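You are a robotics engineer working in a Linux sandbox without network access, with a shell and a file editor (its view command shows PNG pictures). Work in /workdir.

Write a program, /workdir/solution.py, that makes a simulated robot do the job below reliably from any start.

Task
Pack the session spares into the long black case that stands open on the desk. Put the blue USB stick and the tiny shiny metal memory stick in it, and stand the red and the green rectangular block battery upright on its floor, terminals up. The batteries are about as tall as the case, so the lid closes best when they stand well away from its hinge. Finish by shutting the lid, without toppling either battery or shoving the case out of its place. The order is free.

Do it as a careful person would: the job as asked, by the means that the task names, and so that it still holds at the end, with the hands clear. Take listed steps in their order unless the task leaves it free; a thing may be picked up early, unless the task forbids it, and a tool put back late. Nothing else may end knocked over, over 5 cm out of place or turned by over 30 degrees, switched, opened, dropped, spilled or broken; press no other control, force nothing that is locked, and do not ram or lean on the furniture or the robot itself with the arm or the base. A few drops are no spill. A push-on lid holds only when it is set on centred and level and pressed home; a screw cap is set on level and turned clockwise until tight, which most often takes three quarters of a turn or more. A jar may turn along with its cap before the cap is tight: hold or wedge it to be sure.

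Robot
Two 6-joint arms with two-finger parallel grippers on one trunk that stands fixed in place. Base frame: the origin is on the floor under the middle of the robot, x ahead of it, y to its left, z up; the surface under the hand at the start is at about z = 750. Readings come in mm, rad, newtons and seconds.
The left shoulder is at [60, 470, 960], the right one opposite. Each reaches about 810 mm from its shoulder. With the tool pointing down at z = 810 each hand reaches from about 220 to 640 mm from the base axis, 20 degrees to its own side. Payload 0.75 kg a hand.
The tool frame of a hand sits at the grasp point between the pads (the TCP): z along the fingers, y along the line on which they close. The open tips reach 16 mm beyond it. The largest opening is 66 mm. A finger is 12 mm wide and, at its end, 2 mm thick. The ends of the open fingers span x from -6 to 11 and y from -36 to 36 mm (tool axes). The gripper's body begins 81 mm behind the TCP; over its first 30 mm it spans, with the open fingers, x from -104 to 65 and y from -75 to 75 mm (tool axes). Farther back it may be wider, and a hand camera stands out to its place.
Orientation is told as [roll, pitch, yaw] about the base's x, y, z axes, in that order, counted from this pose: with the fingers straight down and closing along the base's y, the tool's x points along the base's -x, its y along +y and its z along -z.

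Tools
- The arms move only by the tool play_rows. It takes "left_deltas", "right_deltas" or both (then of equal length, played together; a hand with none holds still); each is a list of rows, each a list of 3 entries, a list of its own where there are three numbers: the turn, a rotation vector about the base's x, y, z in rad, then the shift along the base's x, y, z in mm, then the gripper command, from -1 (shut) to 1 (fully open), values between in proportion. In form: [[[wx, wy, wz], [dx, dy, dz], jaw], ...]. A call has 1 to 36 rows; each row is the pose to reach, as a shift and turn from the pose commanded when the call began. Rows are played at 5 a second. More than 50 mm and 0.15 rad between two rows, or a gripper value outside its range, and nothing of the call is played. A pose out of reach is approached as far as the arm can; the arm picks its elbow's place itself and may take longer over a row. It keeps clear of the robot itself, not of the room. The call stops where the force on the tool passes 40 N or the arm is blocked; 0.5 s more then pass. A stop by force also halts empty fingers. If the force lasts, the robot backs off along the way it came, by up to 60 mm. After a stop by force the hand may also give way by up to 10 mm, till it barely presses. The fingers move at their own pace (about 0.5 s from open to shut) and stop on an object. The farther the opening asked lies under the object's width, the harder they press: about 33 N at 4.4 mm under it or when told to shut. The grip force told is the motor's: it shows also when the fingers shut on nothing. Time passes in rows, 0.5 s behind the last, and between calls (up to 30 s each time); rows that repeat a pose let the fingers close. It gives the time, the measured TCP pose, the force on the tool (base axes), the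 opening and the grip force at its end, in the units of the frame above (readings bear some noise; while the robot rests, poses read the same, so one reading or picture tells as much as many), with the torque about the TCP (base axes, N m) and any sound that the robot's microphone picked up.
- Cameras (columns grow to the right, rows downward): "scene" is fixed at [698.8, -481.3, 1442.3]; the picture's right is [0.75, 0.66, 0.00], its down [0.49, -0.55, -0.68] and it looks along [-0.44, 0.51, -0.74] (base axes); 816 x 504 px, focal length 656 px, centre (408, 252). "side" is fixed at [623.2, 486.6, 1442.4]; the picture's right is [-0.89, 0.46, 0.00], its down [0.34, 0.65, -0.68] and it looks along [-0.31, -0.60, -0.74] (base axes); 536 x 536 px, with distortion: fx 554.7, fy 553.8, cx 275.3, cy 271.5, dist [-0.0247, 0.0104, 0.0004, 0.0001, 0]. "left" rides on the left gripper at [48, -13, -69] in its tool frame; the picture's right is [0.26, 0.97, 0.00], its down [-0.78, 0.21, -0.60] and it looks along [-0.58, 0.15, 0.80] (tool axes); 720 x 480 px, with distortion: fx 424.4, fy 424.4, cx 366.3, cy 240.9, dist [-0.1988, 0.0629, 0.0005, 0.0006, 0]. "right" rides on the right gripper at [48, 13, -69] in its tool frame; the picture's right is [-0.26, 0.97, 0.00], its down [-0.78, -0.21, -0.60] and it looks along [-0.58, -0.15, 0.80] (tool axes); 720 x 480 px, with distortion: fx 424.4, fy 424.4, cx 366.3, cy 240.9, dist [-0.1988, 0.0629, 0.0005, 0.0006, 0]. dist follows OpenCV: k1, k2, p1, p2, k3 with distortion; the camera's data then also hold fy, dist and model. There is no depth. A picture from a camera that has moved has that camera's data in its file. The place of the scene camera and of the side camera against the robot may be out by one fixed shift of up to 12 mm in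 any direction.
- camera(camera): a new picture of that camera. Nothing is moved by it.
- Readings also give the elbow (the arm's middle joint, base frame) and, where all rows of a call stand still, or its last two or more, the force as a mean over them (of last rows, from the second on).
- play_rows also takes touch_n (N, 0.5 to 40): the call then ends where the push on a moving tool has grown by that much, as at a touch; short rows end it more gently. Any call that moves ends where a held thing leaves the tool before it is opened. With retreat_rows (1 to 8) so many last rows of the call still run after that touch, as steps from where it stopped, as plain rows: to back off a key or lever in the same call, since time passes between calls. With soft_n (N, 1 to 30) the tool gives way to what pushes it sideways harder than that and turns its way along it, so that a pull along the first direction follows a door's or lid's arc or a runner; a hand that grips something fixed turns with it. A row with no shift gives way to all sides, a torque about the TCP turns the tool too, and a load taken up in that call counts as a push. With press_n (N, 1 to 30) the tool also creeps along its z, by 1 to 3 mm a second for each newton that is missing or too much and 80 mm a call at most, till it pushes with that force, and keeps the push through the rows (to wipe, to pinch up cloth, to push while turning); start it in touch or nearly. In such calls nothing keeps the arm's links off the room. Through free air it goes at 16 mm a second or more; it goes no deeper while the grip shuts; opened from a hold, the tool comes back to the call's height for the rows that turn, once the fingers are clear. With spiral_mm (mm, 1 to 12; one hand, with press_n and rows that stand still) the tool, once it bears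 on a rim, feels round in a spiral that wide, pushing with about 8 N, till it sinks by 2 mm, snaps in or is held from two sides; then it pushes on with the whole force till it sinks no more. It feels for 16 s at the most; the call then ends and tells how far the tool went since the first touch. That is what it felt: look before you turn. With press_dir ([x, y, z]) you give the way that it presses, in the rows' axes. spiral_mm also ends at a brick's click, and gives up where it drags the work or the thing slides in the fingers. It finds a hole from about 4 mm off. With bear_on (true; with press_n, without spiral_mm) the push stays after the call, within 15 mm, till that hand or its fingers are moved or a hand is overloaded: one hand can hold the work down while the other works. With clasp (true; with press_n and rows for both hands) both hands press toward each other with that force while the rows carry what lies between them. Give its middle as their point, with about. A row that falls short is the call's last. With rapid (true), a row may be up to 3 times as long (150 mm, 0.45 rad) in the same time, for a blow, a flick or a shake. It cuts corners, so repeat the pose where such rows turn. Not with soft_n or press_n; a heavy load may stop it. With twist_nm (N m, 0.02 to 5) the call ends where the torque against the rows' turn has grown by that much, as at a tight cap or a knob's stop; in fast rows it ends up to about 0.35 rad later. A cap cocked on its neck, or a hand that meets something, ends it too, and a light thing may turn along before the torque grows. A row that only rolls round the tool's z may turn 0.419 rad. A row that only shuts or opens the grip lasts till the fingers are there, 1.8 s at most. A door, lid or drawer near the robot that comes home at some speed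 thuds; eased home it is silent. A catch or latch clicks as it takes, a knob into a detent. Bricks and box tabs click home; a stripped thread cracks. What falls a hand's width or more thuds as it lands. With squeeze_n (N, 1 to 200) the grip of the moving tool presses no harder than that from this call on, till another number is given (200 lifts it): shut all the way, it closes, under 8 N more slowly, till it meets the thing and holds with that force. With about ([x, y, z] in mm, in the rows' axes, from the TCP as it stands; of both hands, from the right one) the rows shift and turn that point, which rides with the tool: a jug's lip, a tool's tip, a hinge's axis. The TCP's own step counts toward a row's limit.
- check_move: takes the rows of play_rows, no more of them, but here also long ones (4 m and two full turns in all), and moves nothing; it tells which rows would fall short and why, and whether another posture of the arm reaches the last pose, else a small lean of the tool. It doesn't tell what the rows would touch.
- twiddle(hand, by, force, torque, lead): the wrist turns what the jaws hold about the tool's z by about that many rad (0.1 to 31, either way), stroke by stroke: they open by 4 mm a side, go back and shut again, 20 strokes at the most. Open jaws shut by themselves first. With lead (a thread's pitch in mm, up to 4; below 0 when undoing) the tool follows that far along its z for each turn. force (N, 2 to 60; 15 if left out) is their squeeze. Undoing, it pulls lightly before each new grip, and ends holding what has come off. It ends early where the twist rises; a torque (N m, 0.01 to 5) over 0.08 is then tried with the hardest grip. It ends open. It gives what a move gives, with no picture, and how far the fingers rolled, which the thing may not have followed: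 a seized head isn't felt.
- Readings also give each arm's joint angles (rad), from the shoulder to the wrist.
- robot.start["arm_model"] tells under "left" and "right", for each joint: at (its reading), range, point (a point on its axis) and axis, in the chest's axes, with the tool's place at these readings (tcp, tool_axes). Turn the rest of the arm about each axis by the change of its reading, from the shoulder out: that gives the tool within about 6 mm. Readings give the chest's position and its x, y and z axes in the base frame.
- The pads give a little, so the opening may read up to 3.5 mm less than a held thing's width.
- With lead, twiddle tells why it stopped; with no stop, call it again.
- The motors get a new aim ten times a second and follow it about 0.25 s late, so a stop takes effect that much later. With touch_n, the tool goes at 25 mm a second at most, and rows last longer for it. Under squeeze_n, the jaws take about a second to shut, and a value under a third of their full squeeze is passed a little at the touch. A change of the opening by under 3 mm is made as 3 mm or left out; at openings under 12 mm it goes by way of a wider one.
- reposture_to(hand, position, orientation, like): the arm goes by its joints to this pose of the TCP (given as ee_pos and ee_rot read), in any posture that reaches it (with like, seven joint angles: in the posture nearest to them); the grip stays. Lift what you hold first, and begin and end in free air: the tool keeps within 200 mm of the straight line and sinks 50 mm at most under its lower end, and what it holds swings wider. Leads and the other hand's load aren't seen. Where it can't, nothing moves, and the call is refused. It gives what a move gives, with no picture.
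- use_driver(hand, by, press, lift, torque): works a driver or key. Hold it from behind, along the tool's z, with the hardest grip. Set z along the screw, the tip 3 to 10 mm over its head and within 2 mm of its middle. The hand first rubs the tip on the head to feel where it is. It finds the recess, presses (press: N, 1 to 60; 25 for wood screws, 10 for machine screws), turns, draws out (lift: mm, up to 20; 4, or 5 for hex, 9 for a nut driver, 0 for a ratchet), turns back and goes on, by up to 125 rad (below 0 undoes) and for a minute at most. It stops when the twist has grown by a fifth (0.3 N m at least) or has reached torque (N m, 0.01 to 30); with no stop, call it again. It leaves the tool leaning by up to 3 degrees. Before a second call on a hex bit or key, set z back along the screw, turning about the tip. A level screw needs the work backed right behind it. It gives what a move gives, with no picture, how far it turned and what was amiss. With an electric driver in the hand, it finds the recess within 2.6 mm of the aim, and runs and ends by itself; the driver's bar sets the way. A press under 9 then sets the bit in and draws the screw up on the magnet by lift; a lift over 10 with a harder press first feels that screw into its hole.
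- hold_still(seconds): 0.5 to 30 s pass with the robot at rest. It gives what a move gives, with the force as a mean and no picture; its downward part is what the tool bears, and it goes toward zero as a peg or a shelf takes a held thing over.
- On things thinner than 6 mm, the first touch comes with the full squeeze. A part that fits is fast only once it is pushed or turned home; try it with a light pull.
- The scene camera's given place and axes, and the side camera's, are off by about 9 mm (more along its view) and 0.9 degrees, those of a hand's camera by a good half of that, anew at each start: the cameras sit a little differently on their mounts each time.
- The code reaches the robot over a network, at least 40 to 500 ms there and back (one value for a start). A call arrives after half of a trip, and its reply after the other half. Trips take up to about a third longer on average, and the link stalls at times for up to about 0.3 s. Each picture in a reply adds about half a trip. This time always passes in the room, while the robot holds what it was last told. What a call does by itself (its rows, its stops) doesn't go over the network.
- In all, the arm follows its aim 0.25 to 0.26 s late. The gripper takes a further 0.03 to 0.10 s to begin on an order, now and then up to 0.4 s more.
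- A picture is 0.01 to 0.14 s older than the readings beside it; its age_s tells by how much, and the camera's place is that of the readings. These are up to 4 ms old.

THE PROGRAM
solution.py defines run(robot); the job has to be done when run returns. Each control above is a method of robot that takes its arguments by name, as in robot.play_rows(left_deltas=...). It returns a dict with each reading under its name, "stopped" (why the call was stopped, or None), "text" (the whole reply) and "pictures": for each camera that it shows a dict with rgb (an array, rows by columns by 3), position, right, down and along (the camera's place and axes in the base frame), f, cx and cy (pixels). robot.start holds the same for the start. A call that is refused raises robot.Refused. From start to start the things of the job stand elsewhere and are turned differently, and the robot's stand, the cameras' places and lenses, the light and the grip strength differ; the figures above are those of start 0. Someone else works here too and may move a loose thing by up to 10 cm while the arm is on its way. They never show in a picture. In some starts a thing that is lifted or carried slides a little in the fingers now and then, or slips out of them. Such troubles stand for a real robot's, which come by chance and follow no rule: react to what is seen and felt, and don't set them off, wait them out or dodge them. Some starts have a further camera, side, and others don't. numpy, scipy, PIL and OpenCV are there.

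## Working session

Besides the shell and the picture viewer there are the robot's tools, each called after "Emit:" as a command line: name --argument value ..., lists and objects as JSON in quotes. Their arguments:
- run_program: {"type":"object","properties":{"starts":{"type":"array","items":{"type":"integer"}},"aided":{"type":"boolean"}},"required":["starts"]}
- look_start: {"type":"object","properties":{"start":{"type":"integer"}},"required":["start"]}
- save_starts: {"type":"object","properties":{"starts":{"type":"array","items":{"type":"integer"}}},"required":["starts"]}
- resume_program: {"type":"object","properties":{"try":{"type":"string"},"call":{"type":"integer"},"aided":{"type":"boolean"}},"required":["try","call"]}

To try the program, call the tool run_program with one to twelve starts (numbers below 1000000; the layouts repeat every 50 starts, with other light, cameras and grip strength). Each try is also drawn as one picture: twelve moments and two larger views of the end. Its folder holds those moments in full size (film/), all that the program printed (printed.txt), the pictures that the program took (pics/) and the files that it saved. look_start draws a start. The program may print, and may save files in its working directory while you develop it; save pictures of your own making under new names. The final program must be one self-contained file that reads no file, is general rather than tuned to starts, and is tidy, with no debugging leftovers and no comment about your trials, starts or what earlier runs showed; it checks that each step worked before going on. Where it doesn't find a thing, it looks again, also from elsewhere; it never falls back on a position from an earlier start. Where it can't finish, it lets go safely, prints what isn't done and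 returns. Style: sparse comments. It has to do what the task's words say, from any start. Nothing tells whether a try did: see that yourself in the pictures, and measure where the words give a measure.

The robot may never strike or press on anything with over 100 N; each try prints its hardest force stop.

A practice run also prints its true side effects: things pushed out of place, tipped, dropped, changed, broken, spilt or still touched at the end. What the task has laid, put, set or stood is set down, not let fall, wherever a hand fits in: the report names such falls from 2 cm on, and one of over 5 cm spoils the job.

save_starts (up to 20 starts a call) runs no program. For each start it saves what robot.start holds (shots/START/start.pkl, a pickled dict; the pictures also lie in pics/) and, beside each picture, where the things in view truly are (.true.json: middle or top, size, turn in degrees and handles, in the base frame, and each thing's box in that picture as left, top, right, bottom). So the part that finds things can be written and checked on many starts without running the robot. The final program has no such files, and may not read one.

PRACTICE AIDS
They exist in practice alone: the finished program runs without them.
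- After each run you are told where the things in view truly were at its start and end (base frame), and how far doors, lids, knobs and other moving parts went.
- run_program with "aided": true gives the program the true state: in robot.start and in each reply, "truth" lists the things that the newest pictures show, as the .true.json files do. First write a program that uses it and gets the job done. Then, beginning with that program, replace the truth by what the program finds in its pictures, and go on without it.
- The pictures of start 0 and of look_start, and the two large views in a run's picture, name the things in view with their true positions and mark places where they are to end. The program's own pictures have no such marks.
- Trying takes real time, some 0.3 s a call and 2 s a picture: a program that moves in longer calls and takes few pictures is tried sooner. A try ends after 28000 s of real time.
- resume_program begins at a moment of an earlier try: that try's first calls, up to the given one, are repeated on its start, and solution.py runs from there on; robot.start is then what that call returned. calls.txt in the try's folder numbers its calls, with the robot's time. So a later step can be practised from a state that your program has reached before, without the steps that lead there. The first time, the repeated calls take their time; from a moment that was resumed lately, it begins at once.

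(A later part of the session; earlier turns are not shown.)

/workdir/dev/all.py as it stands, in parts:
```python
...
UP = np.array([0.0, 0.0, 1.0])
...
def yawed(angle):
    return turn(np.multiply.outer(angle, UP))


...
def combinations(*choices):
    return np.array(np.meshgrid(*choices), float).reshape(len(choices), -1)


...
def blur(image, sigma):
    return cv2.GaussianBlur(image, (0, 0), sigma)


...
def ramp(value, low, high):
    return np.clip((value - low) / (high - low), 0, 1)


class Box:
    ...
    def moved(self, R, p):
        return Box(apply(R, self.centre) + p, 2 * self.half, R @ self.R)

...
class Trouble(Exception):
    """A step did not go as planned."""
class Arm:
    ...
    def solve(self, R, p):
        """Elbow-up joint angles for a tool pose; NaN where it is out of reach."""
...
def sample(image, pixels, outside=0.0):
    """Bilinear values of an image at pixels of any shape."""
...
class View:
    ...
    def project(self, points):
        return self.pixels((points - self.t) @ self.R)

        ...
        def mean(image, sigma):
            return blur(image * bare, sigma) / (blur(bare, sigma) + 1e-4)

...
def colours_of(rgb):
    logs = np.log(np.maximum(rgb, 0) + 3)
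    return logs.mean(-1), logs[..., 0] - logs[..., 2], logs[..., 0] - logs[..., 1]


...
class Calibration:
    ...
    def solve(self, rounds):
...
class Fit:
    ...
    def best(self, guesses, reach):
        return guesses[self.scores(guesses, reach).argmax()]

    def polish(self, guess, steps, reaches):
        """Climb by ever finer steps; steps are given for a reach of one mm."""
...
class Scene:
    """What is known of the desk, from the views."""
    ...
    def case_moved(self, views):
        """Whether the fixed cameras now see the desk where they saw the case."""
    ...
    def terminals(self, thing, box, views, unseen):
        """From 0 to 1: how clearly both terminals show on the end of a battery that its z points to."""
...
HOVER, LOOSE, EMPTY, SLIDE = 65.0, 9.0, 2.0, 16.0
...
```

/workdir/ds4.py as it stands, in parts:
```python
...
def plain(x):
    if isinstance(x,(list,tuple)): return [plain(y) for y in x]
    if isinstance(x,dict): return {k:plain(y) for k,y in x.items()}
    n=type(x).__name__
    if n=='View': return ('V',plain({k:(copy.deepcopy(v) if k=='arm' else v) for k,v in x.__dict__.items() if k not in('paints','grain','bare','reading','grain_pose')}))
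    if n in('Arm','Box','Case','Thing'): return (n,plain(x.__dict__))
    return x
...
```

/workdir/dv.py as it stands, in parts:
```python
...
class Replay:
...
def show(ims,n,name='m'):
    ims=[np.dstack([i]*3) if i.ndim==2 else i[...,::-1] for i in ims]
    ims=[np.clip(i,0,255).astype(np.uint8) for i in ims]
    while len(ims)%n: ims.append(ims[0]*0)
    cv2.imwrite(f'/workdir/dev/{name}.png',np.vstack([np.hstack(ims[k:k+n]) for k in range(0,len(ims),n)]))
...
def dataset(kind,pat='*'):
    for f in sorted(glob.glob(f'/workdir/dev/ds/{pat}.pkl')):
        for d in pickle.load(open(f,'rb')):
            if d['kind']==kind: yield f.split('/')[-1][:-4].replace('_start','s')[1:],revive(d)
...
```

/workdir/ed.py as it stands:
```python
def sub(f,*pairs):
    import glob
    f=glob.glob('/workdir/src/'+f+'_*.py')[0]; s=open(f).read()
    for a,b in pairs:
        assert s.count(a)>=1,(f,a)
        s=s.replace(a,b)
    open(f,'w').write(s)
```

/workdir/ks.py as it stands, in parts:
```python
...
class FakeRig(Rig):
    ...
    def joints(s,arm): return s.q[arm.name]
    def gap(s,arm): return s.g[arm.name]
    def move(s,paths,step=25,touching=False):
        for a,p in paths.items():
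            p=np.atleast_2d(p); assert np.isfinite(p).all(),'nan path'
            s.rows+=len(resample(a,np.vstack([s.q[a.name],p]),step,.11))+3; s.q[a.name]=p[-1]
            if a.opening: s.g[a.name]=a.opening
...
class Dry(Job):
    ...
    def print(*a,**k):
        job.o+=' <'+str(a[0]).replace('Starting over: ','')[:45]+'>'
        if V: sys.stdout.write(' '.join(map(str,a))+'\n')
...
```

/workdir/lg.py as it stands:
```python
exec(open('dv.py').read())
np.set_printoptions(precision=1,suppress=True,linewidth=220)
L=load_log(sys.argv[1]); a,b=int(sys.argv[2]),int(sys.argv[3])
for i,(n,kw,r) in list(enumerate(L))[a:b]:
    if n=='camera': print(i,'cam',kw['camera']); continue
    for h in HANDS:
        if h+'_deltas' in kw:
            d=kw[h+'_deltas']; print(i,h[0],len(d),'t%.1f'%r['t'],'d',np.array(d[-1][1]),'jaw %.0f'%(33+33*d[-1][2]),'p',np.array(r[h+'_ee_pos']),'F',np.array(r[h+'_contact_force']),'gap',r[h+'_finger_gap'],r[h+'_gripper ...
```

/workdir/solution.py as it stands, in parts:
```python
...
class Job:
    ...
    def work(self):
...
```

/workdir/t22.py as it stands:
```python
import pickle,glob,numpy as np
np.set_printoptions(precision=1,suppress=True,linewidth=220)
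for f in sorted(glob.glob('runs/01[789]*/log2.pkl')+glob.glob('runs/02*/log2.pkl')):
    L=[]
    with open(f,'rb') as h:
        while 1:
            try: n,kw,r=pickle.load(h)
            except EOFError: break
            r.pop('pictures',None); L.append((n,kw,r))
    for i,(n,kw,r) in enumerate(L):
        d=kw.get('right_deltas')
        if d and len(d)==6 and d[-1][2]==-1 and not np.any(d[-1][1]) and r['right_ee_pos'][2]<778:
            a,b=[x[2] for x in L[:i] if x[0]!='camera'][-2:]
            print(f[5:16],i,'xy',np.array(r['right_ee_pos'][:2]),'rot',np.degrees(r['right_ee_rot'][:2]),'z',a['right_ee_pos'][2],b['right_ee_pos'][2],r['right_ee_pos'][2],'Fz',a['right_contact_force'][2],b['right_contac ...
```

```bash
cd /workdir && python t22.py | grep 019_; python lg.py 019_start31 20 24 | cut -c1-200; python lg.py 019_start31 45 49 | cut -c1-200; grep -v "find\|watch\|terminals" runs/019_start29/out.txt | grep -v "T usb\|T memo" | cut -c1-130 | sed -n '18,200p'
```

```text
019_start29 22 xy [ 453.3 -287.2] rot [ 0.6 12.2] z 770.9 766.4 766.5 Fz 4.9 15.8 14.7 cmd -8.4 gap 11.0 
019_start29 39 xy [ 562.1 -130.6] rot [ -1.1 -36.2] z 773.9 768.0 767.9 Fz 6.1 8.3 6.5 cmd -7.6 gap 16.9 
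019_start30 23 xy [ 470.2 -291. ] rot [-0.5  4.1] z 773.6 766.3 766.3 Fz 3.7 6.4 8.6 cmd -9.4 gap 16.9 
019_start30 41 xy [ 566.2 -199.6] rot [-1.2 31.8] z 773.7 768.3 768.0 Fz 4.7 12.0 7.7 cmd -9.7 gap 38.8 
019_start31 22 xy [ 321.1 -213.5] rot [-0.6 15.5] z 768.5 763.9 764.0 Fz 6.6 17.1 3.5 cmd -7.9 gap 11.0 STOP
019_start31 47 xy [ 321.1 -213.5] rot [-0.7 15.4] z 769.9 764.1 764.2 Fz 6.0 15.5 0.4 cmd -8.5 gap 14.8 STOP
019_start31 72 xy [ 321.5 -214. ] rot [-0.8 15. ] z 770.0 764.1 764.0 Fz 5.7 18.1 15.1 cmd -7.7 gap 11.0 
019_start31 111 xy [ 375.6 -143.9] rot [ 4.7 17. ] z 773.1 767.1 767.2 Fz 4.7 10.6 13.3 cmd -8.0 gap 17.1 
019_start32 22 xy [ 527.6 -273.2] rot [-0.6 -0.3] z 772.6 766.1 766.1 Fz 5.5 8.9 9.3 cmd -8.4 gap 16.8 
019_start32 62 xy [ 532.5 -198. ] rot [ -0.5 -18.8] z 773.1 768.4 768.3 Fz -2.6 10.0 8.7 cmd -17.8 gap 10.8 
019_start33 22 xy [ 516.3 -333.2] rot [-0.7  3.3] z 773.0 765.7 765.7 Fz 3.9 11.2 10.2 cmd -9.2 gap 17.0 
019_start33 41 xy [ 556. -260.] rot [-2.  -1.9] z 771.6 766.4 766.4 Fz 5.2 11.8 8.4 cmd -8.6 gap 10.7 
019_start34 22 xy [ 434.6 -242. ] rot [-1.5  8.6] z 774.8 766.6 766.5 Fz 6.0 11.1 13.2 cmd -9.2 gap 16.7 
019_start34 41 xy [ 483.6 -232.2] rot [-2.1  2.7] z 772.2 765.4 765.3 Fz 6.3 14.1 14.5 cmd -9.3 gap 10.6 
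20 r 6 t53.0 d [  9.5  -8.3 -30.8] jaw 28 p [ 321.1 -213.3  768.5] F [-0.3  1.5  6.6] gap 28.1 0.0  
21 r 3 t54.4 d [-0.8  1.8 -7.9] jaw 28 p [ 321.2 -213.3  763.9] F [-4.3 -2.2 17.1] gap 28.1 0.1  
22 r 6 t56.1 d [0. 0. 0.] jaw 0 p [ 321.1 -213.5  764. ] F [0.4 2.1 3.5] gap 11.0 17.4 stopped in row 4 (right hand): the force on the tool passed its limit at 40 N (the readings are from after the st
23 r 3 t57.7 d [0. 0. 0.] jaw 23 p [ 321.5 -213.   764.1] F [3.8 6.2 1.8] gap 22.6 0.0  
45 r 6 t106.0 d [  9.6  -8.7 -30.8] jaw 28 p [ 321.  -213.4  769.9] F [2.3 3.  6. ] gap 27.8 0.0  
46 r 3 t107.4 d [-0.7  2.4 -8.5] jaw 28 p [ 321.1 -213.9  764.1] F [-3.3 -4.  15.5] gap 27.8 0.1  
47 r 6 t109.0 d [0. 0. 0.] jaw 0 p [ 321.1 -213.5  764.2] F [1.1 2.1 0.4] gap 14.8 0.0 stopped in row 3 (right hand): the force on the tool passed its limit at 40 N (the readings are from after the st
48 r 3 t110.6 d [0. 0. 0.] jaw 27 p [ 321.3 -213.2  764.2] F [4.8 5.7 1.1] gap 26.4 0.1  
 45 109s down [1.2 0.6 0.6] (2.70 2.70 5.00) 2.88 16.90
 46 111s put [  0.1 -30.1 759.5]
 48 118s choose the red battery True 1.00 ((1.93 0.35 left False))
 50 122s confirm the red battery 0.83 [0. 1. 0.]
 53 126s confirm the red battery 0.83 [0. 0. 0.]
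 54 128s at grasp [ 0.5 -0.9  0.5] 0.23 34.00
 55 130s      T block [ 28. 177. 774.] -87.00 0 true-est 
 55 130s gap 16.50 18.00
 56 133s      T block [ 25. 193. 834.] -87.00 1 true-est [ 0.5 -1.3 -0.4]
 57 138s      T block [-13.  29. 853.] 0.00 0 true-est [1.  0.5 0.4]
 58 139s      T block [-12.  32. 847.] 0.00 1 true-est [ 1.5  0.2 -0.3]
 59 140s      T block [-12.  30. 851.] 0.00 0 true-est [ 1.3 -0.1  0.1]
 62 144s      T block [-14.  29. 780.] 0.00 0 true-est [ 1.8 -0.1  0.2]
 62 144s down [-1.9 -1.   0.9] (0.10 1.10 4.70) 1.55 16.50
 63 146s      T block [-14.  29. 779.] 0.00 0 true-est [ 2.1 -1.   1.7]
 63 146s put [-14.   30.1 779. ]
 65 153s choose the green battery True 1.00 ((5.64 3.52 left False) (6.76 1.17 left True))
 67 162s confirm the green battery 0.67 [-0.2  1.2  0. ]
 70 167s confirm the green battery 0.87 [ 0.  -0.5  0. ]
 72 171s at grasp [ 0.8  0.4 -1. ] 3.10 39.99
 73 173s      T block [138. 132. 774.] 111.00 0 true-est 
 73 173s gap 16.70 18.00
 74 176s      T block [124. 163. 825.] 111.00 1 true-est [ 1.5 -2.   0.2]
 75 179s   !! stopped in row 12 (left hand): the held thing left the tool; the commanded pose is now the measured one None
 75 179s      T block [133. 137. 759.] 52.00 90 true-est [ 90.5  -6.3 -94. ]
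 75 179s TROUBLE stopped in row 12 (left hand): the held thing left the tool; the commanded pose is now the measured one
 91 201s case [433.5  -0.8  -0.5 115. ] 17.15
 97 223s ends (0.45 0.26)
 98 227s choose the green battery True 1.00 ()
 98 227s choose the green battery True 0.40 ()
 98 227s choose the green battery False 1.00 ()
 98 227s choose the green battery False 0.40 ()
 98 227s choose the green battery False 1.00 ((9.56 8.58 left False) (8.88 5.76 left True))
103 249s      T (microphone case lid 36.00)
104 253s      T (microphone case lid 7.50)
105 256s      T (microphone case lid 6.90)
106 256s confirm the green battery 0.96 [0.  0.8 0. ]
107 258s      T (microphone case lid 6.70)
108 260s      T (microphone case lid 6.50)
109 260s confirm the green battery 0.96 [-1.  0.  0.]
110 262s      T (microphone case lid 6.20)
111 263s      T (microphone case lid 6.10)
112 264s      T (microphone case lid 6.00)
113 265s      T (microphone case lid 5.90)
113 265s at grasp [ 0.9 -0.1  0.8] 5.57 42.00
114 268s      T block [134. 139. 759.] 52.00 90 true-est 
114 268s      T (microphone case lid 5.80)
114 268s gap 25.50 26.00
115 271s      T block [122. 148. 817.] 52.00 90 true-est [ 2.8 -1.  -0.1]
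115 271s      T (microphone case lid 5.60)
116 277s      T block [ 49. 234. 835.] -149.00 89 true-est [0.6 2.5 0.8]
116 277s      T (microphone case lid 5.40)
117 285s      T block [-15.  29. 779.] 0.00 0 true-est [ -63.6 -203.5  -57.7]
117 285s      T block [ 48. 232. 836.] -149.00 90 true-est [-0.6 -0.5 -0.7]
117 285s      T (microphone case lid 78.10)
117 285s      T (431.00 3.00 776.00 -90.00)
118 289s      T block [ 49. 232. 837.] -149.00 90 true-est [ 0.3 -0.4 -0.2]
118 289s      T (microphone case lid 112.70)
119 292s      T (microphone case lid 113.90)
120 298s      T block [ 49. 232. 839.] -149.00 90 true-est [-0.2 -0.1 -0.1]
121 299s      T block [ 51. 230. 838.] -150.00 90 true-est [-0.1 -0.1 -0.1]
122 300s      T block [ 49. 229. 834.] -151.00 90 true-est [ 0.5 -0.4 -0.4]
123 302s      T block [ 52. 229. 836.] -151.00 90 true-est [-0.  -0.6 -0.6]
124 303s      T block [ 49. 231. 831.] -150.00 90 true-est [ 0.4 -0.7 -0.6]
125 306s      T block [ 50. 227. 761.] -151.00 91 true-est [ 0.9 -0.5 -0. ]
125 306s down [-0.8 -2.4  2. ] (3.30 -2.40 5.00) 1.11 25.50
126 308s      T block [ 49. 227. 759.] -150.00 90 true-est [ 0.7 -1.9 -0.7]
126 308s put [ 49.8 230.  759. ]
133 327s ends (0.74 0.45)
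134 334s choose the green battery True 1.00 ()
134 334s choose the green battery True 0.40 ()
134 334s choose the green battery False 1.00 ((2.13 1.74 left False))
136 345s confirm the green battery 0.71 [-0.8 -1.8 -0. ]
139 348s confirm the green battery 0.72 [ 0.5 -0.5  0. ]
140 351s at grasp [ 0.4  0.1 -0.2] 1.48 42.00
141 353s      T block [ 50. 227. 759.] -150.00 90 true-est 
141 353s gap 25.50 26.00
142 356s      T block [ 24. 269. 802.] -150.00 90 true-est [ 0.2 -0.5 -0.7]
143 362s      T block [-18. 230. 850.] 130.00 0 true-est [ 1.7 -0.7  1.5]
144 363s      T block [-19. 229. 851.] 130.00 0 true-est [ 1.8 -1.6  1.8]
145 366s      T block [-18. 228. 777.] 129.00 0 true-est [ 1.9 -1.6  1.8]
145 366s down [ 0.  -0.4  1.3] (-5.60 7.70 5.90) 0.39 25.50
146 368s      T block [-18. 228. 774.] 130.00 0 true-est [ 0.7  0.1 -1.8]
146 368s put [-20. 230. 774.]
153 382s ends (1.00 0.45)
154 386s choose the green battery True 1.00 ((2.64 0.26 left False))
156 391s confirm the green battery 0.81 [ 1.   0.8 -0. ]
159 397s confirm the green battery 0.81 [-0.5  0.   0. ]
160 400s at grasp [ 0.3 -0.7  0.5] 0.16 34.00
161 402s      T block [-19. 228. 774.] 130.00 0 true-est 
161 402s gap 16.50 18.00
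162 405s      T block [-18. 229. 815.] 131.00 2 true-est [  0.9  -2.1 -23. ]
163 408s      T block [-10.  76. 829.] 91.00 1 true-est [ -0.5  -2.7 -23.9]
164 409s      T block [-11.  78. 826.] 90.00 1 true-est [ -0.3  -1.9 -23.8]
167 413s      T block [-14.  29. 779.] 0.00 0 true-est [-10.1 -44.9 -23.7]
167 413s      T block [ -5.  71. 779.] 90.00 1 true-est [ -1.1  -2.9 -23.7]
167 413s down [ 5.8 -5.8 23.9] (1.50 -1.90 23.90) 2.73 16.50
168 416s      T block [ -9.  71. 779.] 91.00 0 true-est [ 0.9 -9.3  2.2]
168 416s put [-10.   79.9 779. ]
184 457s      T (microphone case lid 33.00)
185 460s      T (microphone case lid 7.40)
186 463s      T block [-15.  28. 779.] 0.00 0 true-est 
186 463s      T (microphone case lid 1.10)
187 467s ajar 1.78 (-10.20 -6.00 9.00)
193 472s shows [0 0 0 0 0 0 0 0]
```

```bash
cd /workdir && grep "terminals" runs/019_start31/out.txt | tail -8; grep -h "terminals" runs/01[789]*/out.txt | awk '$1>90' | grep -v "()" | tail -60 | awk '{printf "%s ", $4$5$6} END {print ""}'; cat pv.py; python lg.py 019_start31 257 272 | cut -c1-120
```

```text
262 589s terminals (0.84)
264 592s terminals (1.00)
(1.00) (1.00) (1.00) (1.00) (0.06) (0.85) (0.30) (1.00) (0.09) (1.00) (0.03) (1.00) (0.69) (1.00) (1.00) (0.71) (0.79) (1.00) (1.00) (0.77) (1.00) (1.00) (1.00) (1.00) (1.00) (0.89) (1.00) (1.00) (1.00) (1.00) (0.26) (0.74) (1.00) (1.00) (1.00) (1.00) (0.84) (1.00) (1.00) (1.00) 
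exec(open('dv.py').read())
ims=[]
for a in sys.argv[2:]:
    run,idx=a.split(':'); L=load_log(run)
    for i in idx.split(','):
        i=max(k for k in range(int(i)+1) if L[k][0]=='camera' and (L[k][1]['camera'] in HANDS or k==int(i) and i.endswith(' '))); n,kw,r=L[i]; im=cv2.resize(r['pictures'][kw['camera']]['rgb'],(480,320),interpolation=cv2.INTER_AREA); im=(255*(im/255.)**.7).astype(np.uint8)
        cv2.putText(im,f'{run[4:]}:{i}',(4,14),0,.5,(255,255,0)); ims.append(im)
show(ims,int(sys.argv[1]))
257 l 5 t575.0 d [0. 0. 0.] jaw 27 p [218.6 131.1 799.1] F [0.  2.5 0.5] gap 27.3 0.1  
258 l 11 t577.9 d [ 0.7 -5.9 87. ] jaw 27 p [216.5 132.6 867.1] F [ -1.    2.3 -10.3] gap 27.3 0.1  
259 l 22 t583.1 d [100.8 251.4  90.3] jaw 27 p [320.9 376.9 969.8] F [13.8 -5.4  4.1] gap 27.3 0.0  
260 l 13 t586.4 d [-122.4 -293.9  -50. ] jaw 27 p [197.3  88.7 922.5] F [-7.8 18.  -3. ] gap 27.3 0.1  
261 l 2 t588.7 d [0. 0. 0.] jaw 66 p [197.4  88.5 922.7] F [-1.9  1.9 -1.2] gap 66.1 0.1  
262 cam left
263 l 5 t591.5 d [10.2 46.   7.9] jaw 66 p [207.2 130.6 920. ] F [  9.2 -17.2  -0.1] gap 66.1 0.0  
264 cam left
265 l 11 t595.6 d [111.4 250.4  39.6] jaw 66 p [318.3 378.  967. ] F [14.2 -5.6  4.1] gap 66.1 0.1  
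266 l 25 t601.4 d [  15.1 -185.1  -87.3] jaw 28 p [329.6 196.7 882.2] F [-13.4   3.1   4.5] gap 28.1 0.3  
267 l 2 t602.6 d [ 1.  -4.2 12.1] jaw 28 p [329.5 194.2 882.8] F [ 0.9  1.8 -8.8] gap 28.1 0.0  
268 l 2 t603.8 d [-0.1  2.4  1.5] jaw 28 p [331.4 194.4 885.2] F [ 7.8 -3.1 -8.7] gap 28.1 0.1  
269 cam scene
270 cam side
271 l 7 t607.0 d [ -6.  -45.7 -10.7] jaw 28 p [324.6 150.2 885.3] F [-11.5   7.3   4.8] gap 28.1 0.0  
```

```bash
cd /workdir && python pv.py 2 019_start31:262,264
```

```text
(no output)
```

View /workdir/dev/m.png

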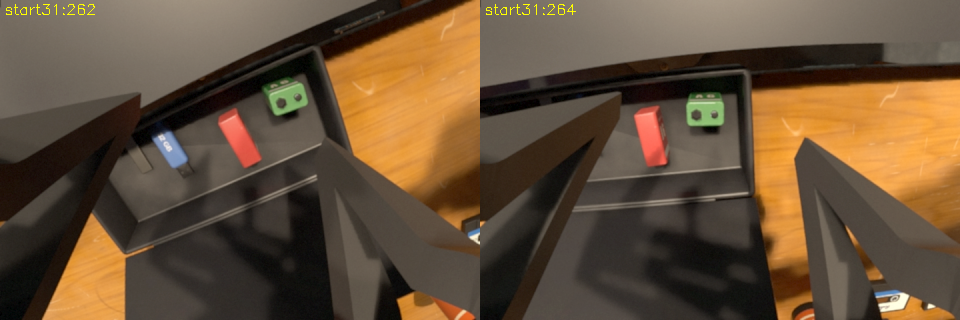

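```bash
cd /workdir && cat > ds5.py <<'E'
"""all terminal checks of runs, replayed with their own code"""
exec(open('ds4.py').read().split('for run in')[0])
for run in sys.argv[1:]:
    s=open(f'/workdir/runs/{run}/solution.py').read().split('import pickle,traceback')[0]
    G={'say':lambda *a:None,'__name__':'sol','print':lambda *a:None}; exec(compile(s,'sol','exec'),G); rp=Replay(run); D=[]
    S=G['Scene']; _m=S.terminals
    def term(sc,thing,box,views,unseen):
        q=_m(sc,thing,box,views,unseen)
        if len(views)==1: D.append(plain(dict(kind='term',n=rp.n,views=views,case=sc.case,thing=thing,box=box,q=q,unseen=unseen)))
        return q
    S.terminals=term
    try: G['Job'](rp).work()
    except End as e: print('end',e)
    pickle.dump(D,open(f'dev/ds/{run}_term.pkl','wb')); print(run,len(D),flush=True)
E
(OMP_NUM_THREADS=1 timeout 575 python ds5.py 019_start31 018_start24 018_start25 018_start26 018_start27 018_start28 > dev/k1.txt 2>&1 & OMP_NUM_THREADS=1 timeout 575 python ds5.py 019_start29 017_start2 019_start30 019_start32 019_start33 019_start34 > dev/k2.txt 2>&1; wait); cat dev/k1.txt dev/k2.txt
```

```text
019_start31 2
018_start24 2
018_start25 2
018_start26 2
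018_start27 2
018_start28 2
019_start29 8
017_start2 8
019_start30 2
019_start32 2
019_start33 2
019_start34 2
```

```bash
cd /workdir && cat > t25.py <<'E'
exec(open('dv.py').read())
def say(*a): pass
ims=[]
for run,d in dataset('term','*_term'):
    if not d['views']: continue
    v=d['views'][0]; box=d['box']; th=d['thing']; sc=Scene(None)
    q=sc.terminals(th,box,[v],-1)
    x,y=np.meshgrid(np.arange(-30,30,1/2.5),np.arange(-22,22,1/2.5))
    P=box.centre+np.stack([x,y,0*x+22],-1)@box.R.T
    im=np.ascontiguousarray(255*(sample(v.rgb,v.project(P))/255.)**.7).astype(np.uint8)
    cv2.putText(im,f'{run[1:6]} {d["q"]:.2f} {q:.2f}',(2,12),0,.42,(255,255,0)); ims.append(im)
show(ims,8)
E
python t25.py
```

```text
(no output)
```

View /workdir/dev/m.png

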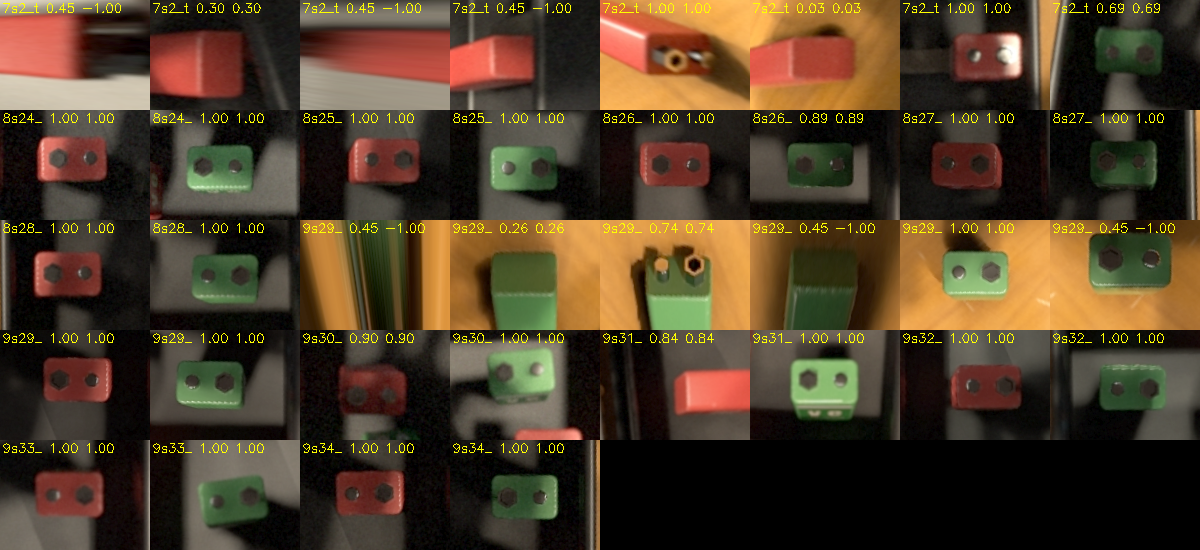

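```bash
cd /workdir && cat > t26.py <<'E'
exec(open('dv.py').read())
d=next(dataset('term','019_start31_term'))[1]; view=d['views'][0]; box=d['box']; thing=d['thing']
top = box.centre + 22 * box.R[:, 2]
marks = [[x + dx, dy, 0] for x in (-6.4, 6.4) for dx, dy in ((0, 0), (1.2, 0), (-1.2, 0), (0, 1.2), (0, -1.2))]
marks += [[x, y, 0] for x in (-6, 0, 6) for y in (-6, 6)]
x, y, yaw = combinations(range(-5, 6), range(-5, 6), [-0.2, 0, 0.2])
points = top + (marks @ yawed(yaw) + np.c_[x, y, 0 * x][:, None]) @ box.R.T
pixels=view.project(points)
colours = sample(np.log(blur(view.rgb.astype(np.float32), 1) + 10), pixels)
odd = np.linalg.norm(colours - np.median(colours[:, 10:], 1)[:, None], axis=-1)
marked = np.median(odd[:, :10].reshape(-1, 2, 5), -1).min(1) - odd[:, 10:].mean(1)
P=sample(view.paints[thing.paint], pixels)
s=ramp(marked, 0, 0.4) * P[:,10:].mean(1) / 255
i=s.argmax(); print(s[i],x[i],y[i],yaw[i],marked[i],odd[i],P[i],np.exp(colours[i]).round().T)
show([view.rgb,view.paints['red']],2)
E
python t26.py
```

```text
0.8431372549019608 1.0 4.0 -0.2 0.78110695 [2.   1.49 2.17 2.09 1.86 1.7  1.66 1.88 1.72 1.67 0.75 2.27 0.73 0.07 1.59 0.07] [ 99  99 110 102  54 255 255 255 255 255  19 251 255 255 255 255] [[ 23.  29.  21.  22.  24. 253. 254. 255. 254. 254.  44.  19. 175.  91. 252.  94.]
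 [ 14.  21.  13.  14.  16. 111. 107. 128. 113. 109.  37.  12.  56.  44. 103.  41.]
 [ 14.  18.  12.  13.  15.  90.  87. 106.  92.  88.  32.  12.  44.  36.  82.  32.]]
```

View /workdir/dev/m.png

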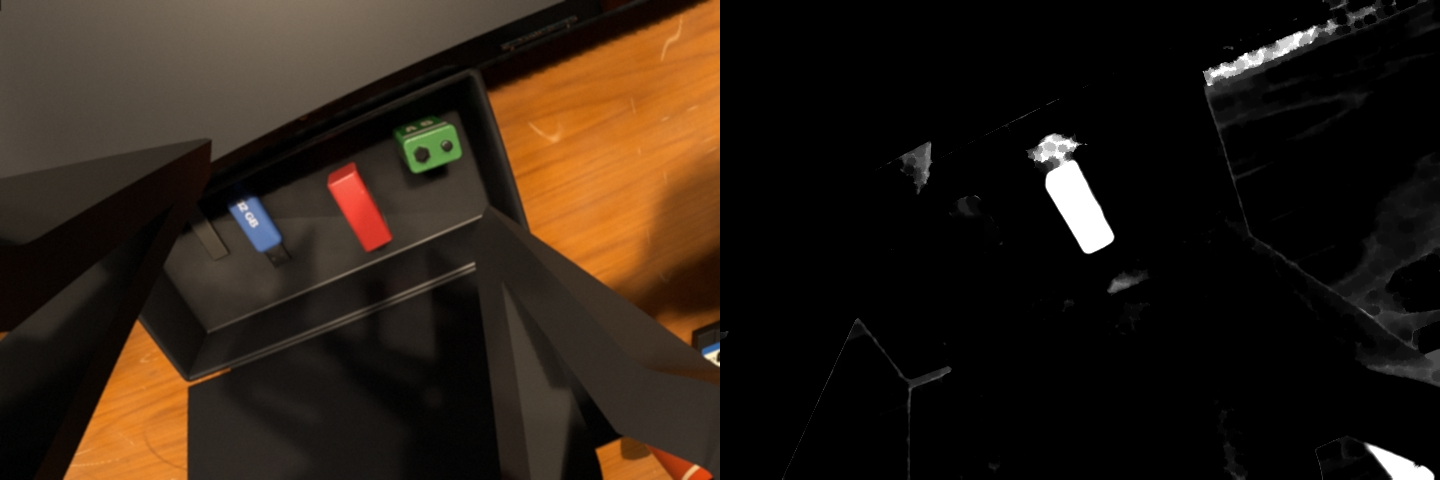

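```bash
cd /workdir && python - <<'E'
from ed import sub
sub('d',("-1).min(1) - odd[:, 10:].mean(1)","-1).min(1) - 2 * odd[:, 10:].mean(1)"),
("ramp(marked, 0, 0.4) * sample","ramp(marked, -0.05, 0.3) * sample"),
("""        guess = rough.polish(rough.best(grid, 22), steps, [12, 6, 3])
        nearby = combinations(np.arange(-66, 67, 6), np.arange(-24, 25, 8), [-0.05, 0, 0.05], [0]).T
        guess = fine.polish(fine.best(guess + nearby, 6), steps, [3, 1.5, 0.7])
""","""        if self.case and not self.case_moved(views):
            guess = self.case.numbers
        else:
            nearby = combinations(np.arange(-66, 67, 6), np.arange(-24, 25, 8), [-0.05, 0, 0.05], [0]).T
            guess = fine.best(rough.polish(rough.best(grid, 22), steps, [12, 6, 3]) + nearby, 6)
        guess = fine.polish(guess, steps, [6, 3, 1.5, 0.7])
"""))
sub('c',("((370, 230, 0, 0), (450, 250, 80, 0), (560, 230, 150, -20))","((370, 230, 0, 0), (310, 250, 85, 0), (450, 250, 85, 0), (560, 230, 150, -20))"),
("""    def commands(self, arm""","""    def push(self, arm):
        return self.reading[arm.name + "_contact_force"][2]

    def commands(self, arm"""))
sub('e',("65.0, 9.0, 2.0, 16.0","65.0, 9.0, 2.0, 24.0"))
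sub('f',("""        if not thing.standing:
            rig.move({arm: arm.solve(R, p - 3 * UP)}, 5, True)
""","""        for depth in () if thing.standing else range(4):
            rig.move({arm: arm.solve(R, p - depth * UP)}, 5, True)
            if rig.push(arm) > 8:
                break
"""),
("""        if short > 26:
            raise Trouble(f"{thing.name} came down on something")
""","""        if short > SLIDE + 8:
            raise Trouble(f"{thing.name} came down on something")
        if short > 10:
            rig.move({arm: arm.solve(R, p + (short - 4) * UP)}, 8, True)
"""))
E
python t25.py; python - <<'E'
s=open('/workdir/ks.py').read()
s=s.replace("    def gap(s,arm): return s.g[arm.name]\n","    def gap(s,arm): return s.g[arm.name]\n    def push(s,arm): return 9\n")
open('/workdir/ks.py','w').write(s)
E
(OMP_NUM_THREADS=1 python ks.py plain 0:20 > dev/k1.txt 2>&1 &  OMP_NUM_THREADS=1 python ks.py plain 20:40 > dev/k2.txt 2>&1; wait); cat dev/k1.txt dev/k2.txt | cut -c1-200
```

```text
 0  |mr  0.1 t12 h 1   6,-50|Ur  1.3 t13 h 4  -0,-30|rl  1.2 t12 h18 -14, 30|gl  0.3 t 0 h18 -10, 80 140s 12s
 1  |Ur  0.0 t 0 h 1  -0,-60|mr  0.9 t12 h 1   6,-30|rl  0.2 t12 h18 -14, 30|glL 2.7 t30 h29 -14, 70 170s 24s
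 2  |Ur  0.0 t 6 h 2  -0,-50|mrL 4.1 t31 h 3  -0,-10|rl  1.2 t15 h18 -10, 30|gl  4.5 t36 h30  -6, 70 193s 18s
 3  |mr  0.1 t12 h 1   6,-50|Ur  0.8 t13 h 4  -0,-60|rl  0.2 t 6 h18 -14, 30|gl  1.3 t15 h18  -6, 80 152s 16s
 4  |Ur  0.9 t 8 h 3  -0,-50|mr  0.1 t12 h 0   6,-10|rl  0.2 t 6 h18 -14, 30|glL 0.3 t 0 h18 -10, 80 174s 16s
 5  |Ur  0.0 t 6 h 1  -0,-50|mr  0.1 t12 h 1   6,-10|rl  0.2 t 0 h18 -18, 30|gl  1.4 t12 h18 -10, 80 142s 15s
 6  |mr  0.0 t 6 h 0  -0,-50|Ur  0.0 t 6 h 1  -0,-20|rl  1.9 t12 h18 -14, 30|glL 2.7 t15 h18  -6, 70 175s 20s
 7  |Ur  0.1 t 6 h 1  -0,-50|mr  0.2 t12 h 1   6,-10|rl  0.2 t 6 h18 -22, 30|glL 1.6 t12 h18  -6, 80 174s 16s
 8  |mr  0.0 t 6 h-0  -0,-50|Ur  0.1 t 6 h 1  -0,-20|rl  0.2 t 0 h18 -18, 30|glL 2.4 t12 h18 -10, 80 181s 16s
 9  |mr  0.0 t 6 h 0  -0,-50|Ur  0.9 t13 h 4  -0,-20|rl  0.2 t 0 h18 -18, 30|gl  2.5 t18 h28 -22, 70 142s 17s
10  |Ur  1.6 t24 h 3  -0,-60|mr  0.1 t12 h 0   6,-20|rl  0.5 t24 h19  -6, 40|gl  2.2 t24 h19  -6, 70 146s 17s
11  |mr  1.0 t30 h 2   6,-40|Ur  0.1 t12 h 2  -0,-60|rl  1.6 t12 h18 -14, 30|glL 3.3 t36 h30 -10, 70 182s 16s
12  |Ur  0.1 t 6 h 1  -0,-50|mr  2.1 t30 h 2   6,-10|rl  0.4 t18 h18 -10, 40|gl  0.4 t12 h18 -10, 80 155s 18s
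13  |Ur  0.0 t 6 h 1  -0,-50|mrL 2.3 t30 h 2   6,-20|rl  0.2 t12 h18 -14, 30|gl  0.2 t 0 h18 -10, 80 178s 17s
14  |Ur  0.0 t 6 h 2  -0,-50|mr  1.4 t24 h 1   6,-20|rl  0.2 t 6 h18 -14, 30|glL 0.2 t 0 h18 -10, 80 174s 18s
15  |mr  0.0 t 6 h 0  -0,-50|Ur  0.1 t 6 h 2  -0,-20|rl  0.2 t 6 h18 -14, 30|gl  0.2 t 0 h18 -10, 80 147s 13s
16  |Ur  0.0 t 6 h 1  -0,-50|mr  0.6 t30 h 2   6,-10|rl  0.2 t 0 h18 -18, 30|gl  0.2 t 0 h18 -10, 80 150s 14s
17  |Ur  0.5 t 6 h 1  -0,-50|mr  0.5 t12 h 0   6,-10|rl  0.3 t12 h18 -14, 30|glL 1.4 t 6 h18 -10, 80 182s 22s
18  |mr  0.5 t30 h 2   6,-60|UrL 2.3 t36 h 6   0,-40|rl  0.2 t12 h18 -14, 30|gl  0.3 t 6 h18 -10, 80 182s 28s
19  |Ur  0.0 t 6 h 1  -0,-50|mr  0.9 t13 h 2   6,-10|rl  0.2 t12 h18 -14, 30|gl  3.3 t12 h28  -6, 80 144s 16s
20  |Ur  0.6 t30 h 4  -0,-60|mr  0.9 t13 h 2   6,-20|rl  0.2 t12 h18 -14, 30|gl  0.2 t 6 h18 -10, 80 147s 21s
21  |Ur  0.0 t 6 h 2  -0,-50|mr  0.0 t 6 h 0  -0,-10|rl  0.3 t18 h18 -10, 30|gl  2.3 t20 h19  -6, 60 145s 14s
22  |Ur  0.0 t 6 h 2  -0,-50|mr  1.5 t36 h 2  -0, -0|gl  0.2 t12 h18 -18, 50|rl  1.2 t 6 h18  -6, 80 150s 10s
23  |Ur  0.0 t 6 h 1  -0,-50|mrL 7.7 t13 h 3  -0,-10|rl  1.4 t20 h19  -6, 30|gl  1.0 t18 h19 -18, 70 181s 9s
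24  |mr  0.1 t12 h 1   6,-50|Ur  0.8 t13 h 4   0,-60|rl  0.2 t 6 h18 -14, 30|gl  2.3 t24 h29 -10, 70 145s 15s
25  |mr  0.6 t30 h 2   6,-60|Ur  0.0 t 6 h 1  -0,-30|rl  0.2 t12 h18 -14, 30|glL 3.7 t30 h29  -6, 70 177s 18s
26  |Ur  1.8 t 6 h 1  -0,-60|mr  0.0 t 6 h 0  -0,-20|rl  0.3 t18 h18 -10, 30|gl  0.2 t 6 h18 -10, 80 144s 17s
27  |Ur  0.0 t 6 h 2  -0,-50|mrL 1.1 t24 h 2   6,-20|rl  0.3 t18 h19 -10, 30|gl  2.8 t30 h29 -14, 70 180s 20s
28  |mr  0.0 t 6 h 0  -0,-50|Ur  0.1 t 6 h 2  -0,-20|rl  0.2 t 6 h18 -14, 30|gl  0.2 t 0 h18 -10, 80 140s 14s
29  |mr  0.1 t12 h 1   6,-50|Ur  1.4 t31 h 5  -0,-70|rl  0.2 t12 h18 -14, 30|gl  3.8 t30 h29 -14, 70 148s 17s
30  |Ur  0.0 t 6 h 1  -0,-50|mrL 1.7 t 8 h 1  -0,-10|rl  0.4 t24 h19  -6, 40|glL 2.8 t12 h18  -6, 80 204s 25s
31  |mr  0.2 t18 h 1  -6,-60|Ur  2.2 t24 h 3  -0,-30|rl  0.2 t 0 h18 -18, 20|gl  2.5 t 6 h28 -22, 70 142s 11s
32  |Ur  0.0 t 0 h 1  -0,-60|mr  1.1 t36 h 2   6,-30|rl  0.4 t12 h18 -14, 30|gl  0.2 t 6 h18 -10, 80 141s 24s
33  |Ur  0.0 t 0 h 1  -0,-60|mr  0.8 t 6 h 1   6,-20|rl  0.2 t12 h18 -14, 30|gl  2.3 t12 h18  -6, 80 145s 24s
34  |Ur  0.0 t 6 h 2  -0,-50|mr  0.6 t 0 h-1   6,-20|rl  0.7 t12 h18 -14, 30|gl  2.1 t18 h28 -22, 70 141s 17s
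35  |mr  0.2 t12 h 1   6,-50|Ur  0.1 t12 h 2  -6,-60|rl  0.2 t12 h18 -14, 30|gl  3.5 t30 h29  -6, 70 142s 24s
36  |mr  0.0 t 6 h-0  -0,-50|Ur  0.5 t 6 h 2  -0,-20|rl  0.7 t12 h18 -14, 30|glL 1.2 t 6 h18 -10, 80 173s 15s
37  |Ur  0.0 t 6 h 2  -0,-50|mr  0.0 t 0 h-1   6,-10|rl  0.3 t12 h18 -14, 30|gl  0.4 t 0 h18 -10, 80 144s 18s
38  |Ur  0.0 t 0 h 1  -0,-60|mr  1.9 t36 h 2   6,-30|rl  0.2 t12 h18 -14, 30|glL 2.1 t12 h18  -6, 80 181s 26s
39  |Ur  0.0 t 6 h 2  -0,-50|mr  1.0 t13 h 2   6,-10|gl  0.2 t 0 h18 -18, 30|rl  0.6 t 6 h18 -10, 80 147s 18s
```

View /workdir/dev/m.png

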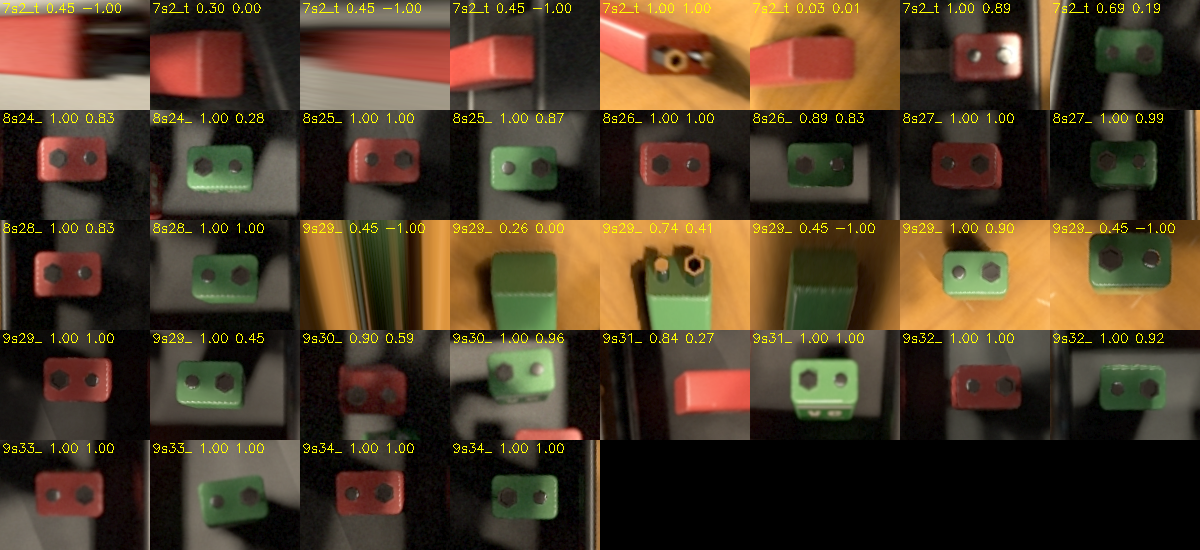

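```bash
cd /workdir && python - <<'E'
from ed import sub
sub('d',("x, y, yaw = combinations(range(-5, 6), range(-5, 6), [-0.2, 0, 0.2])","x, y, yaw = combinations(range(-9, 10), range(-9, 10), [-0.2, 0, 0.2])"),
("""                odd = np.linalg.norm(colours -""","""                colours -= 0.6 * colours.mean(-1, keepdims=True)
                odd = np.linalg.norm(colours -"""),
("ramp(marked, -0.05, 0.3) * sample","ramp(marked, -0.03, 0.22) * sample"))
E
python t25.py
```

```text
(no output)
```

View /workdir/dev/m.png

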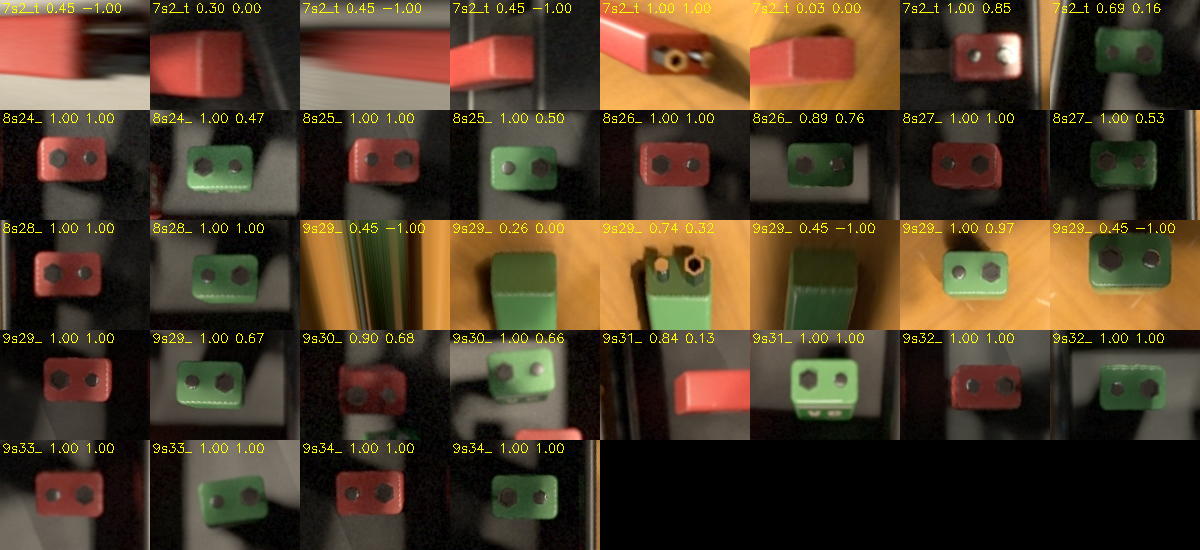

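```bash
cd /workdir && cat > t27.py <<'E'
exec(open('dv.py').read())
np.set_printoptions(precision=1,suppress=True,linewidth=250)
D=[(run,d) for run,d in dataset('term','*_term') if d['views']]
neg={1,5,19,28}; skip={0,2,3,18,21,23}
def score(d,L,ry,sig,floor,mid,h=22,box=None):
    view=d['views'][0]; box=box or d['box']; thing=d['thing']
    top = box.centre + h * box.R[:, 2]
    marks = [[x + dx, dy, 0] for x in (-6.4, 6.4) for dx, dy in ((0, 0), (1.5, 0), (-1.5, 0), (0, 1.5), (0, -1.5))]
    marks += [[x, y, 0] for x in (-8,-3, 3,8) for y in (-ry, ry)]+[[0,0,0],[0,3,0],[0,-3,0]]*mid
    x, y, yaw = combinations(range(-9, 10), range(-9, 10), [-0.2, 0, 0.2])
    pixels=view.project(top + (marks @ yawed(yaw) + np.c_[x, y, 0 * x][:, None]) @ box.R.T)
    colours = sample(np.log(blur(view.rgb.astype(np.float32), sig) + 10), pixels)
    colours-=L*colours.mean(-1,keepdims=True)
    odd = np.linalg.norm(colours - np.median(colours[:, 10:], 1)[:, None], axis=-1)
    r=np.mean(odd[:, :10].reshape(-1, 2, 5), -1).min(1)/(odd[:, 10:].mean(1)+floor)
    return (r*sample(view.paints[thing.paint], pixels[:, 10:]).mean(1) / 255).max()
for L,ry,sig,floor,mid in product((0,.6),(5.5,6.5),(.7,),(.06,),(0,1)):
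    s=np.array([score(d,L,ry,sig,floor,mid) for _,d in D]); pos=np.array([s[i] for i in range(len(D)) if i not in neg|skip])
    extra=[score(D[28][1],L,ry,sig,floor,mid,box=D[28][1]['box'].moved(np.eye(3),np.array([a,b,0]))) for a in (-15,0,15,30) for b in (-9,9)]
    print(L,ry,sig,floor,mid,'neg',s[sorted(neg)],round(max(extra),1),'pos',np.sort(pos)[:8],np.median(pos).round(1))
E
python t27.py
```

```text
0 5.5 0.7 0.06 0 neg [1.1 1.3 1.7 1.2] 1.3 pos [1.3 1.5 1.7 1.8 1.9 1.9 1.9 2. ] 2.4
0 5.5 0.7 0.06 1 neg [1.2 1.  1.5 1.6] 1.7 pos [1.4 1.4 1.4 1.4 1.6 1.7 1.8 1.8] 2.5
0 6.5 0.7 0.06 0 neg [1.  1.3 1.7 1.2] 1.3 pos [1.4 1.4 1.7 1.7 1.7 1.8 1.8 2. ] 2.5
0 6.5 0.7 0.06 1 neg [1.3 1.  1.5 1.6] 1.7 pos [1.3 1.3 1.3 1.5 1.6 1.7 1.7 1.8] 2.3
0.6 5.5 0.7 0.06 0 neg [0.8 1.  1.3 1. ] 1.0 pos [0.9 1.5 1.5 1.6 1.7 1.8 1.8 1.9] 3.0
0.6 5.5 0.7 0.06 1 neg [1.1 0.6 1.  1.3] 1.3 pos [1.  1.5 1.7 1.8 1.9 1.9 2.  2. ] 3.0
0.6 6.5 0.7 0.06 0 neg [0.9 1.  1.4 1. ] 1.0 pos [0.9 1.3 1.4 1.8 1.8 1.8 1.9 2. ] 2.8
0.6 6.5 0.7 0.06 1 neg [1.1 0.6 1.2 1.3] 1.3 pos [0.9 1.3 1.7 1.7 1.9 1.9 2.  2.1] 2.9
```

```bash
cd /workdir && cat > t27.py <<'E'
exec(open('dv.py').read())
np.set_printoptions(precision=2,suppress=True,linewidth=250)
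D=[(run,d) for run,d in dataset('term','*_term') if d['views']]
neg={1,5,19,28}; skip={0,2,3,18,21,23}
def score(d,ry,k,floor,h=22,box=None):
    view=d['views'][0]; box=box or d['box']; thing=d['thing']
    top = box.centre + h * box.R[:, 2]
    marks = [[x + dx, dy, 0] for x in (-6.4, 6.4) for dx, dy in ((0, 0), (1.2, 0), (-1.2, 0), (0, 1.2), (0, -1.2))]
    marks += [[x, y, 0] for x in (-7,0,7) for y in (-ry, ry)]
    x, y, yaw = combinations(range(-9, 10), range(-9, 10), [-0.2, 0, 0.2])
    pixels=view.project(top + (marks @ yawed(yaw) + np.c_[x, y, 0 * x][:, None]) @ box.R.T)
    light, warm, red = colours_of(blur(view.rgb.astype(np.float32), 0.9))
    off = red - np.interp(warm - red, [-0.6, 0, 0.5, 0.9, 1.3, 2], [-0.45, 0.02, 0.29, 0.46, 0.53, 0.57])
    s=sample(np.float32(off),pixels)*(1 if thing.paint=='red' else -1)
    ref=np.sort(s[:,10:],1); term=np.median(s[:, :10].reshape(-1, 2, 5), -1).max(1)
    return ((ref[:,k]-term)/(np.abs(ref[:,3])+floor)*sample(view.paints[thing.paint], pixels[:, 10:]).mean(1) / 255).max()
for ry,k,floor,h in product((5.5,6.2),(0,1),(.15,),(22,23.5)):
    s=np.array([score(d,ry,k,floor,h) for _,d in D]); pos=np.array([s[i] for i in range(len(D)) if i not in neg|skip])
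    extra=[score(D[28][1],ry,k,floor,h,box=D[28][1]['box'].moved(np.eye(3),np.array([a,b,0]))) for a in (-15,0,15,30) for b in (-9,9)]
    print(ry,k,floor,h,'neg',s[sorted(neg)],round(max(extra),2),'pos',np.sort(pos)[:8],np.median(pos).round(2),[i for i in np.argsort(s) if i not in neg|skip][:3])
E
python t27.py | sed 's/np.int64//g'
```

```text
5.5 0 0.15 22 neg [-0.04 -0.02  0.01 -0.  ] 0.01 pos [0.04 0.13 0.54 0.58 0.63 0.65 0.66 0.67] 0.71 [(20), (6), (4)]
5.5 0 0.15 23.5 neg [-0.03 -0.01  0.   -0.  ] 0.02 pos [0.07 0.13 0.51 0.62 0.63 0.65 0.66 0.67] 0.71 [(20), (6), (4)]
5.5 1 0.15 22 neg [ 0.02 -0.01  0.06  0.06] 0.06 pos [0.05 0.6  0.66 0.71 0.72 0.73 0.74 0.75] 0.76 [(20), (4), (6)]
5.5 1 0.15 23.5 neg [ 0.03 -0.01  0.06  0.06] 0.06 pos [0.1  0.61 0.65 0.71 0.72 0.72 0.73 0.74] 0.77 [(20), (4), (6)]
6.2 0 0.15 22 neg [-0.03 -0.02  0.01 -0.  ] 0.02 pos [0.07 0.19 0.48 0.62 0.64 0.69 0.69 0.7 ] 0.72 [(20), (6), (4)]
6.2 0 0.15 23.5 neg [-0.04 -0.01  0.01 -0.  ] 0.01 pos [0.09 0.18 0.44 0.63 0.66 0.66 0.68 0.68] 0.72 [(20), (6), (4)]
6.2 1 0.15 22 neg [ 0.04 -0.01  0.07  0.06] 0.06 pos [0.09 0.65 0.71 0.72 0.72 0.73 0.74 0.74] 0.77 [(20), (4), (34)]
6.2 1 0.15 23.5 neg [ 0.02 -0.01  0.06  0.06] 0.06 pos [0.11 0.65 0.71 0.72 0.72 0.73 0.73 0.74] 0.76 [(20), (4), (34)]
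```

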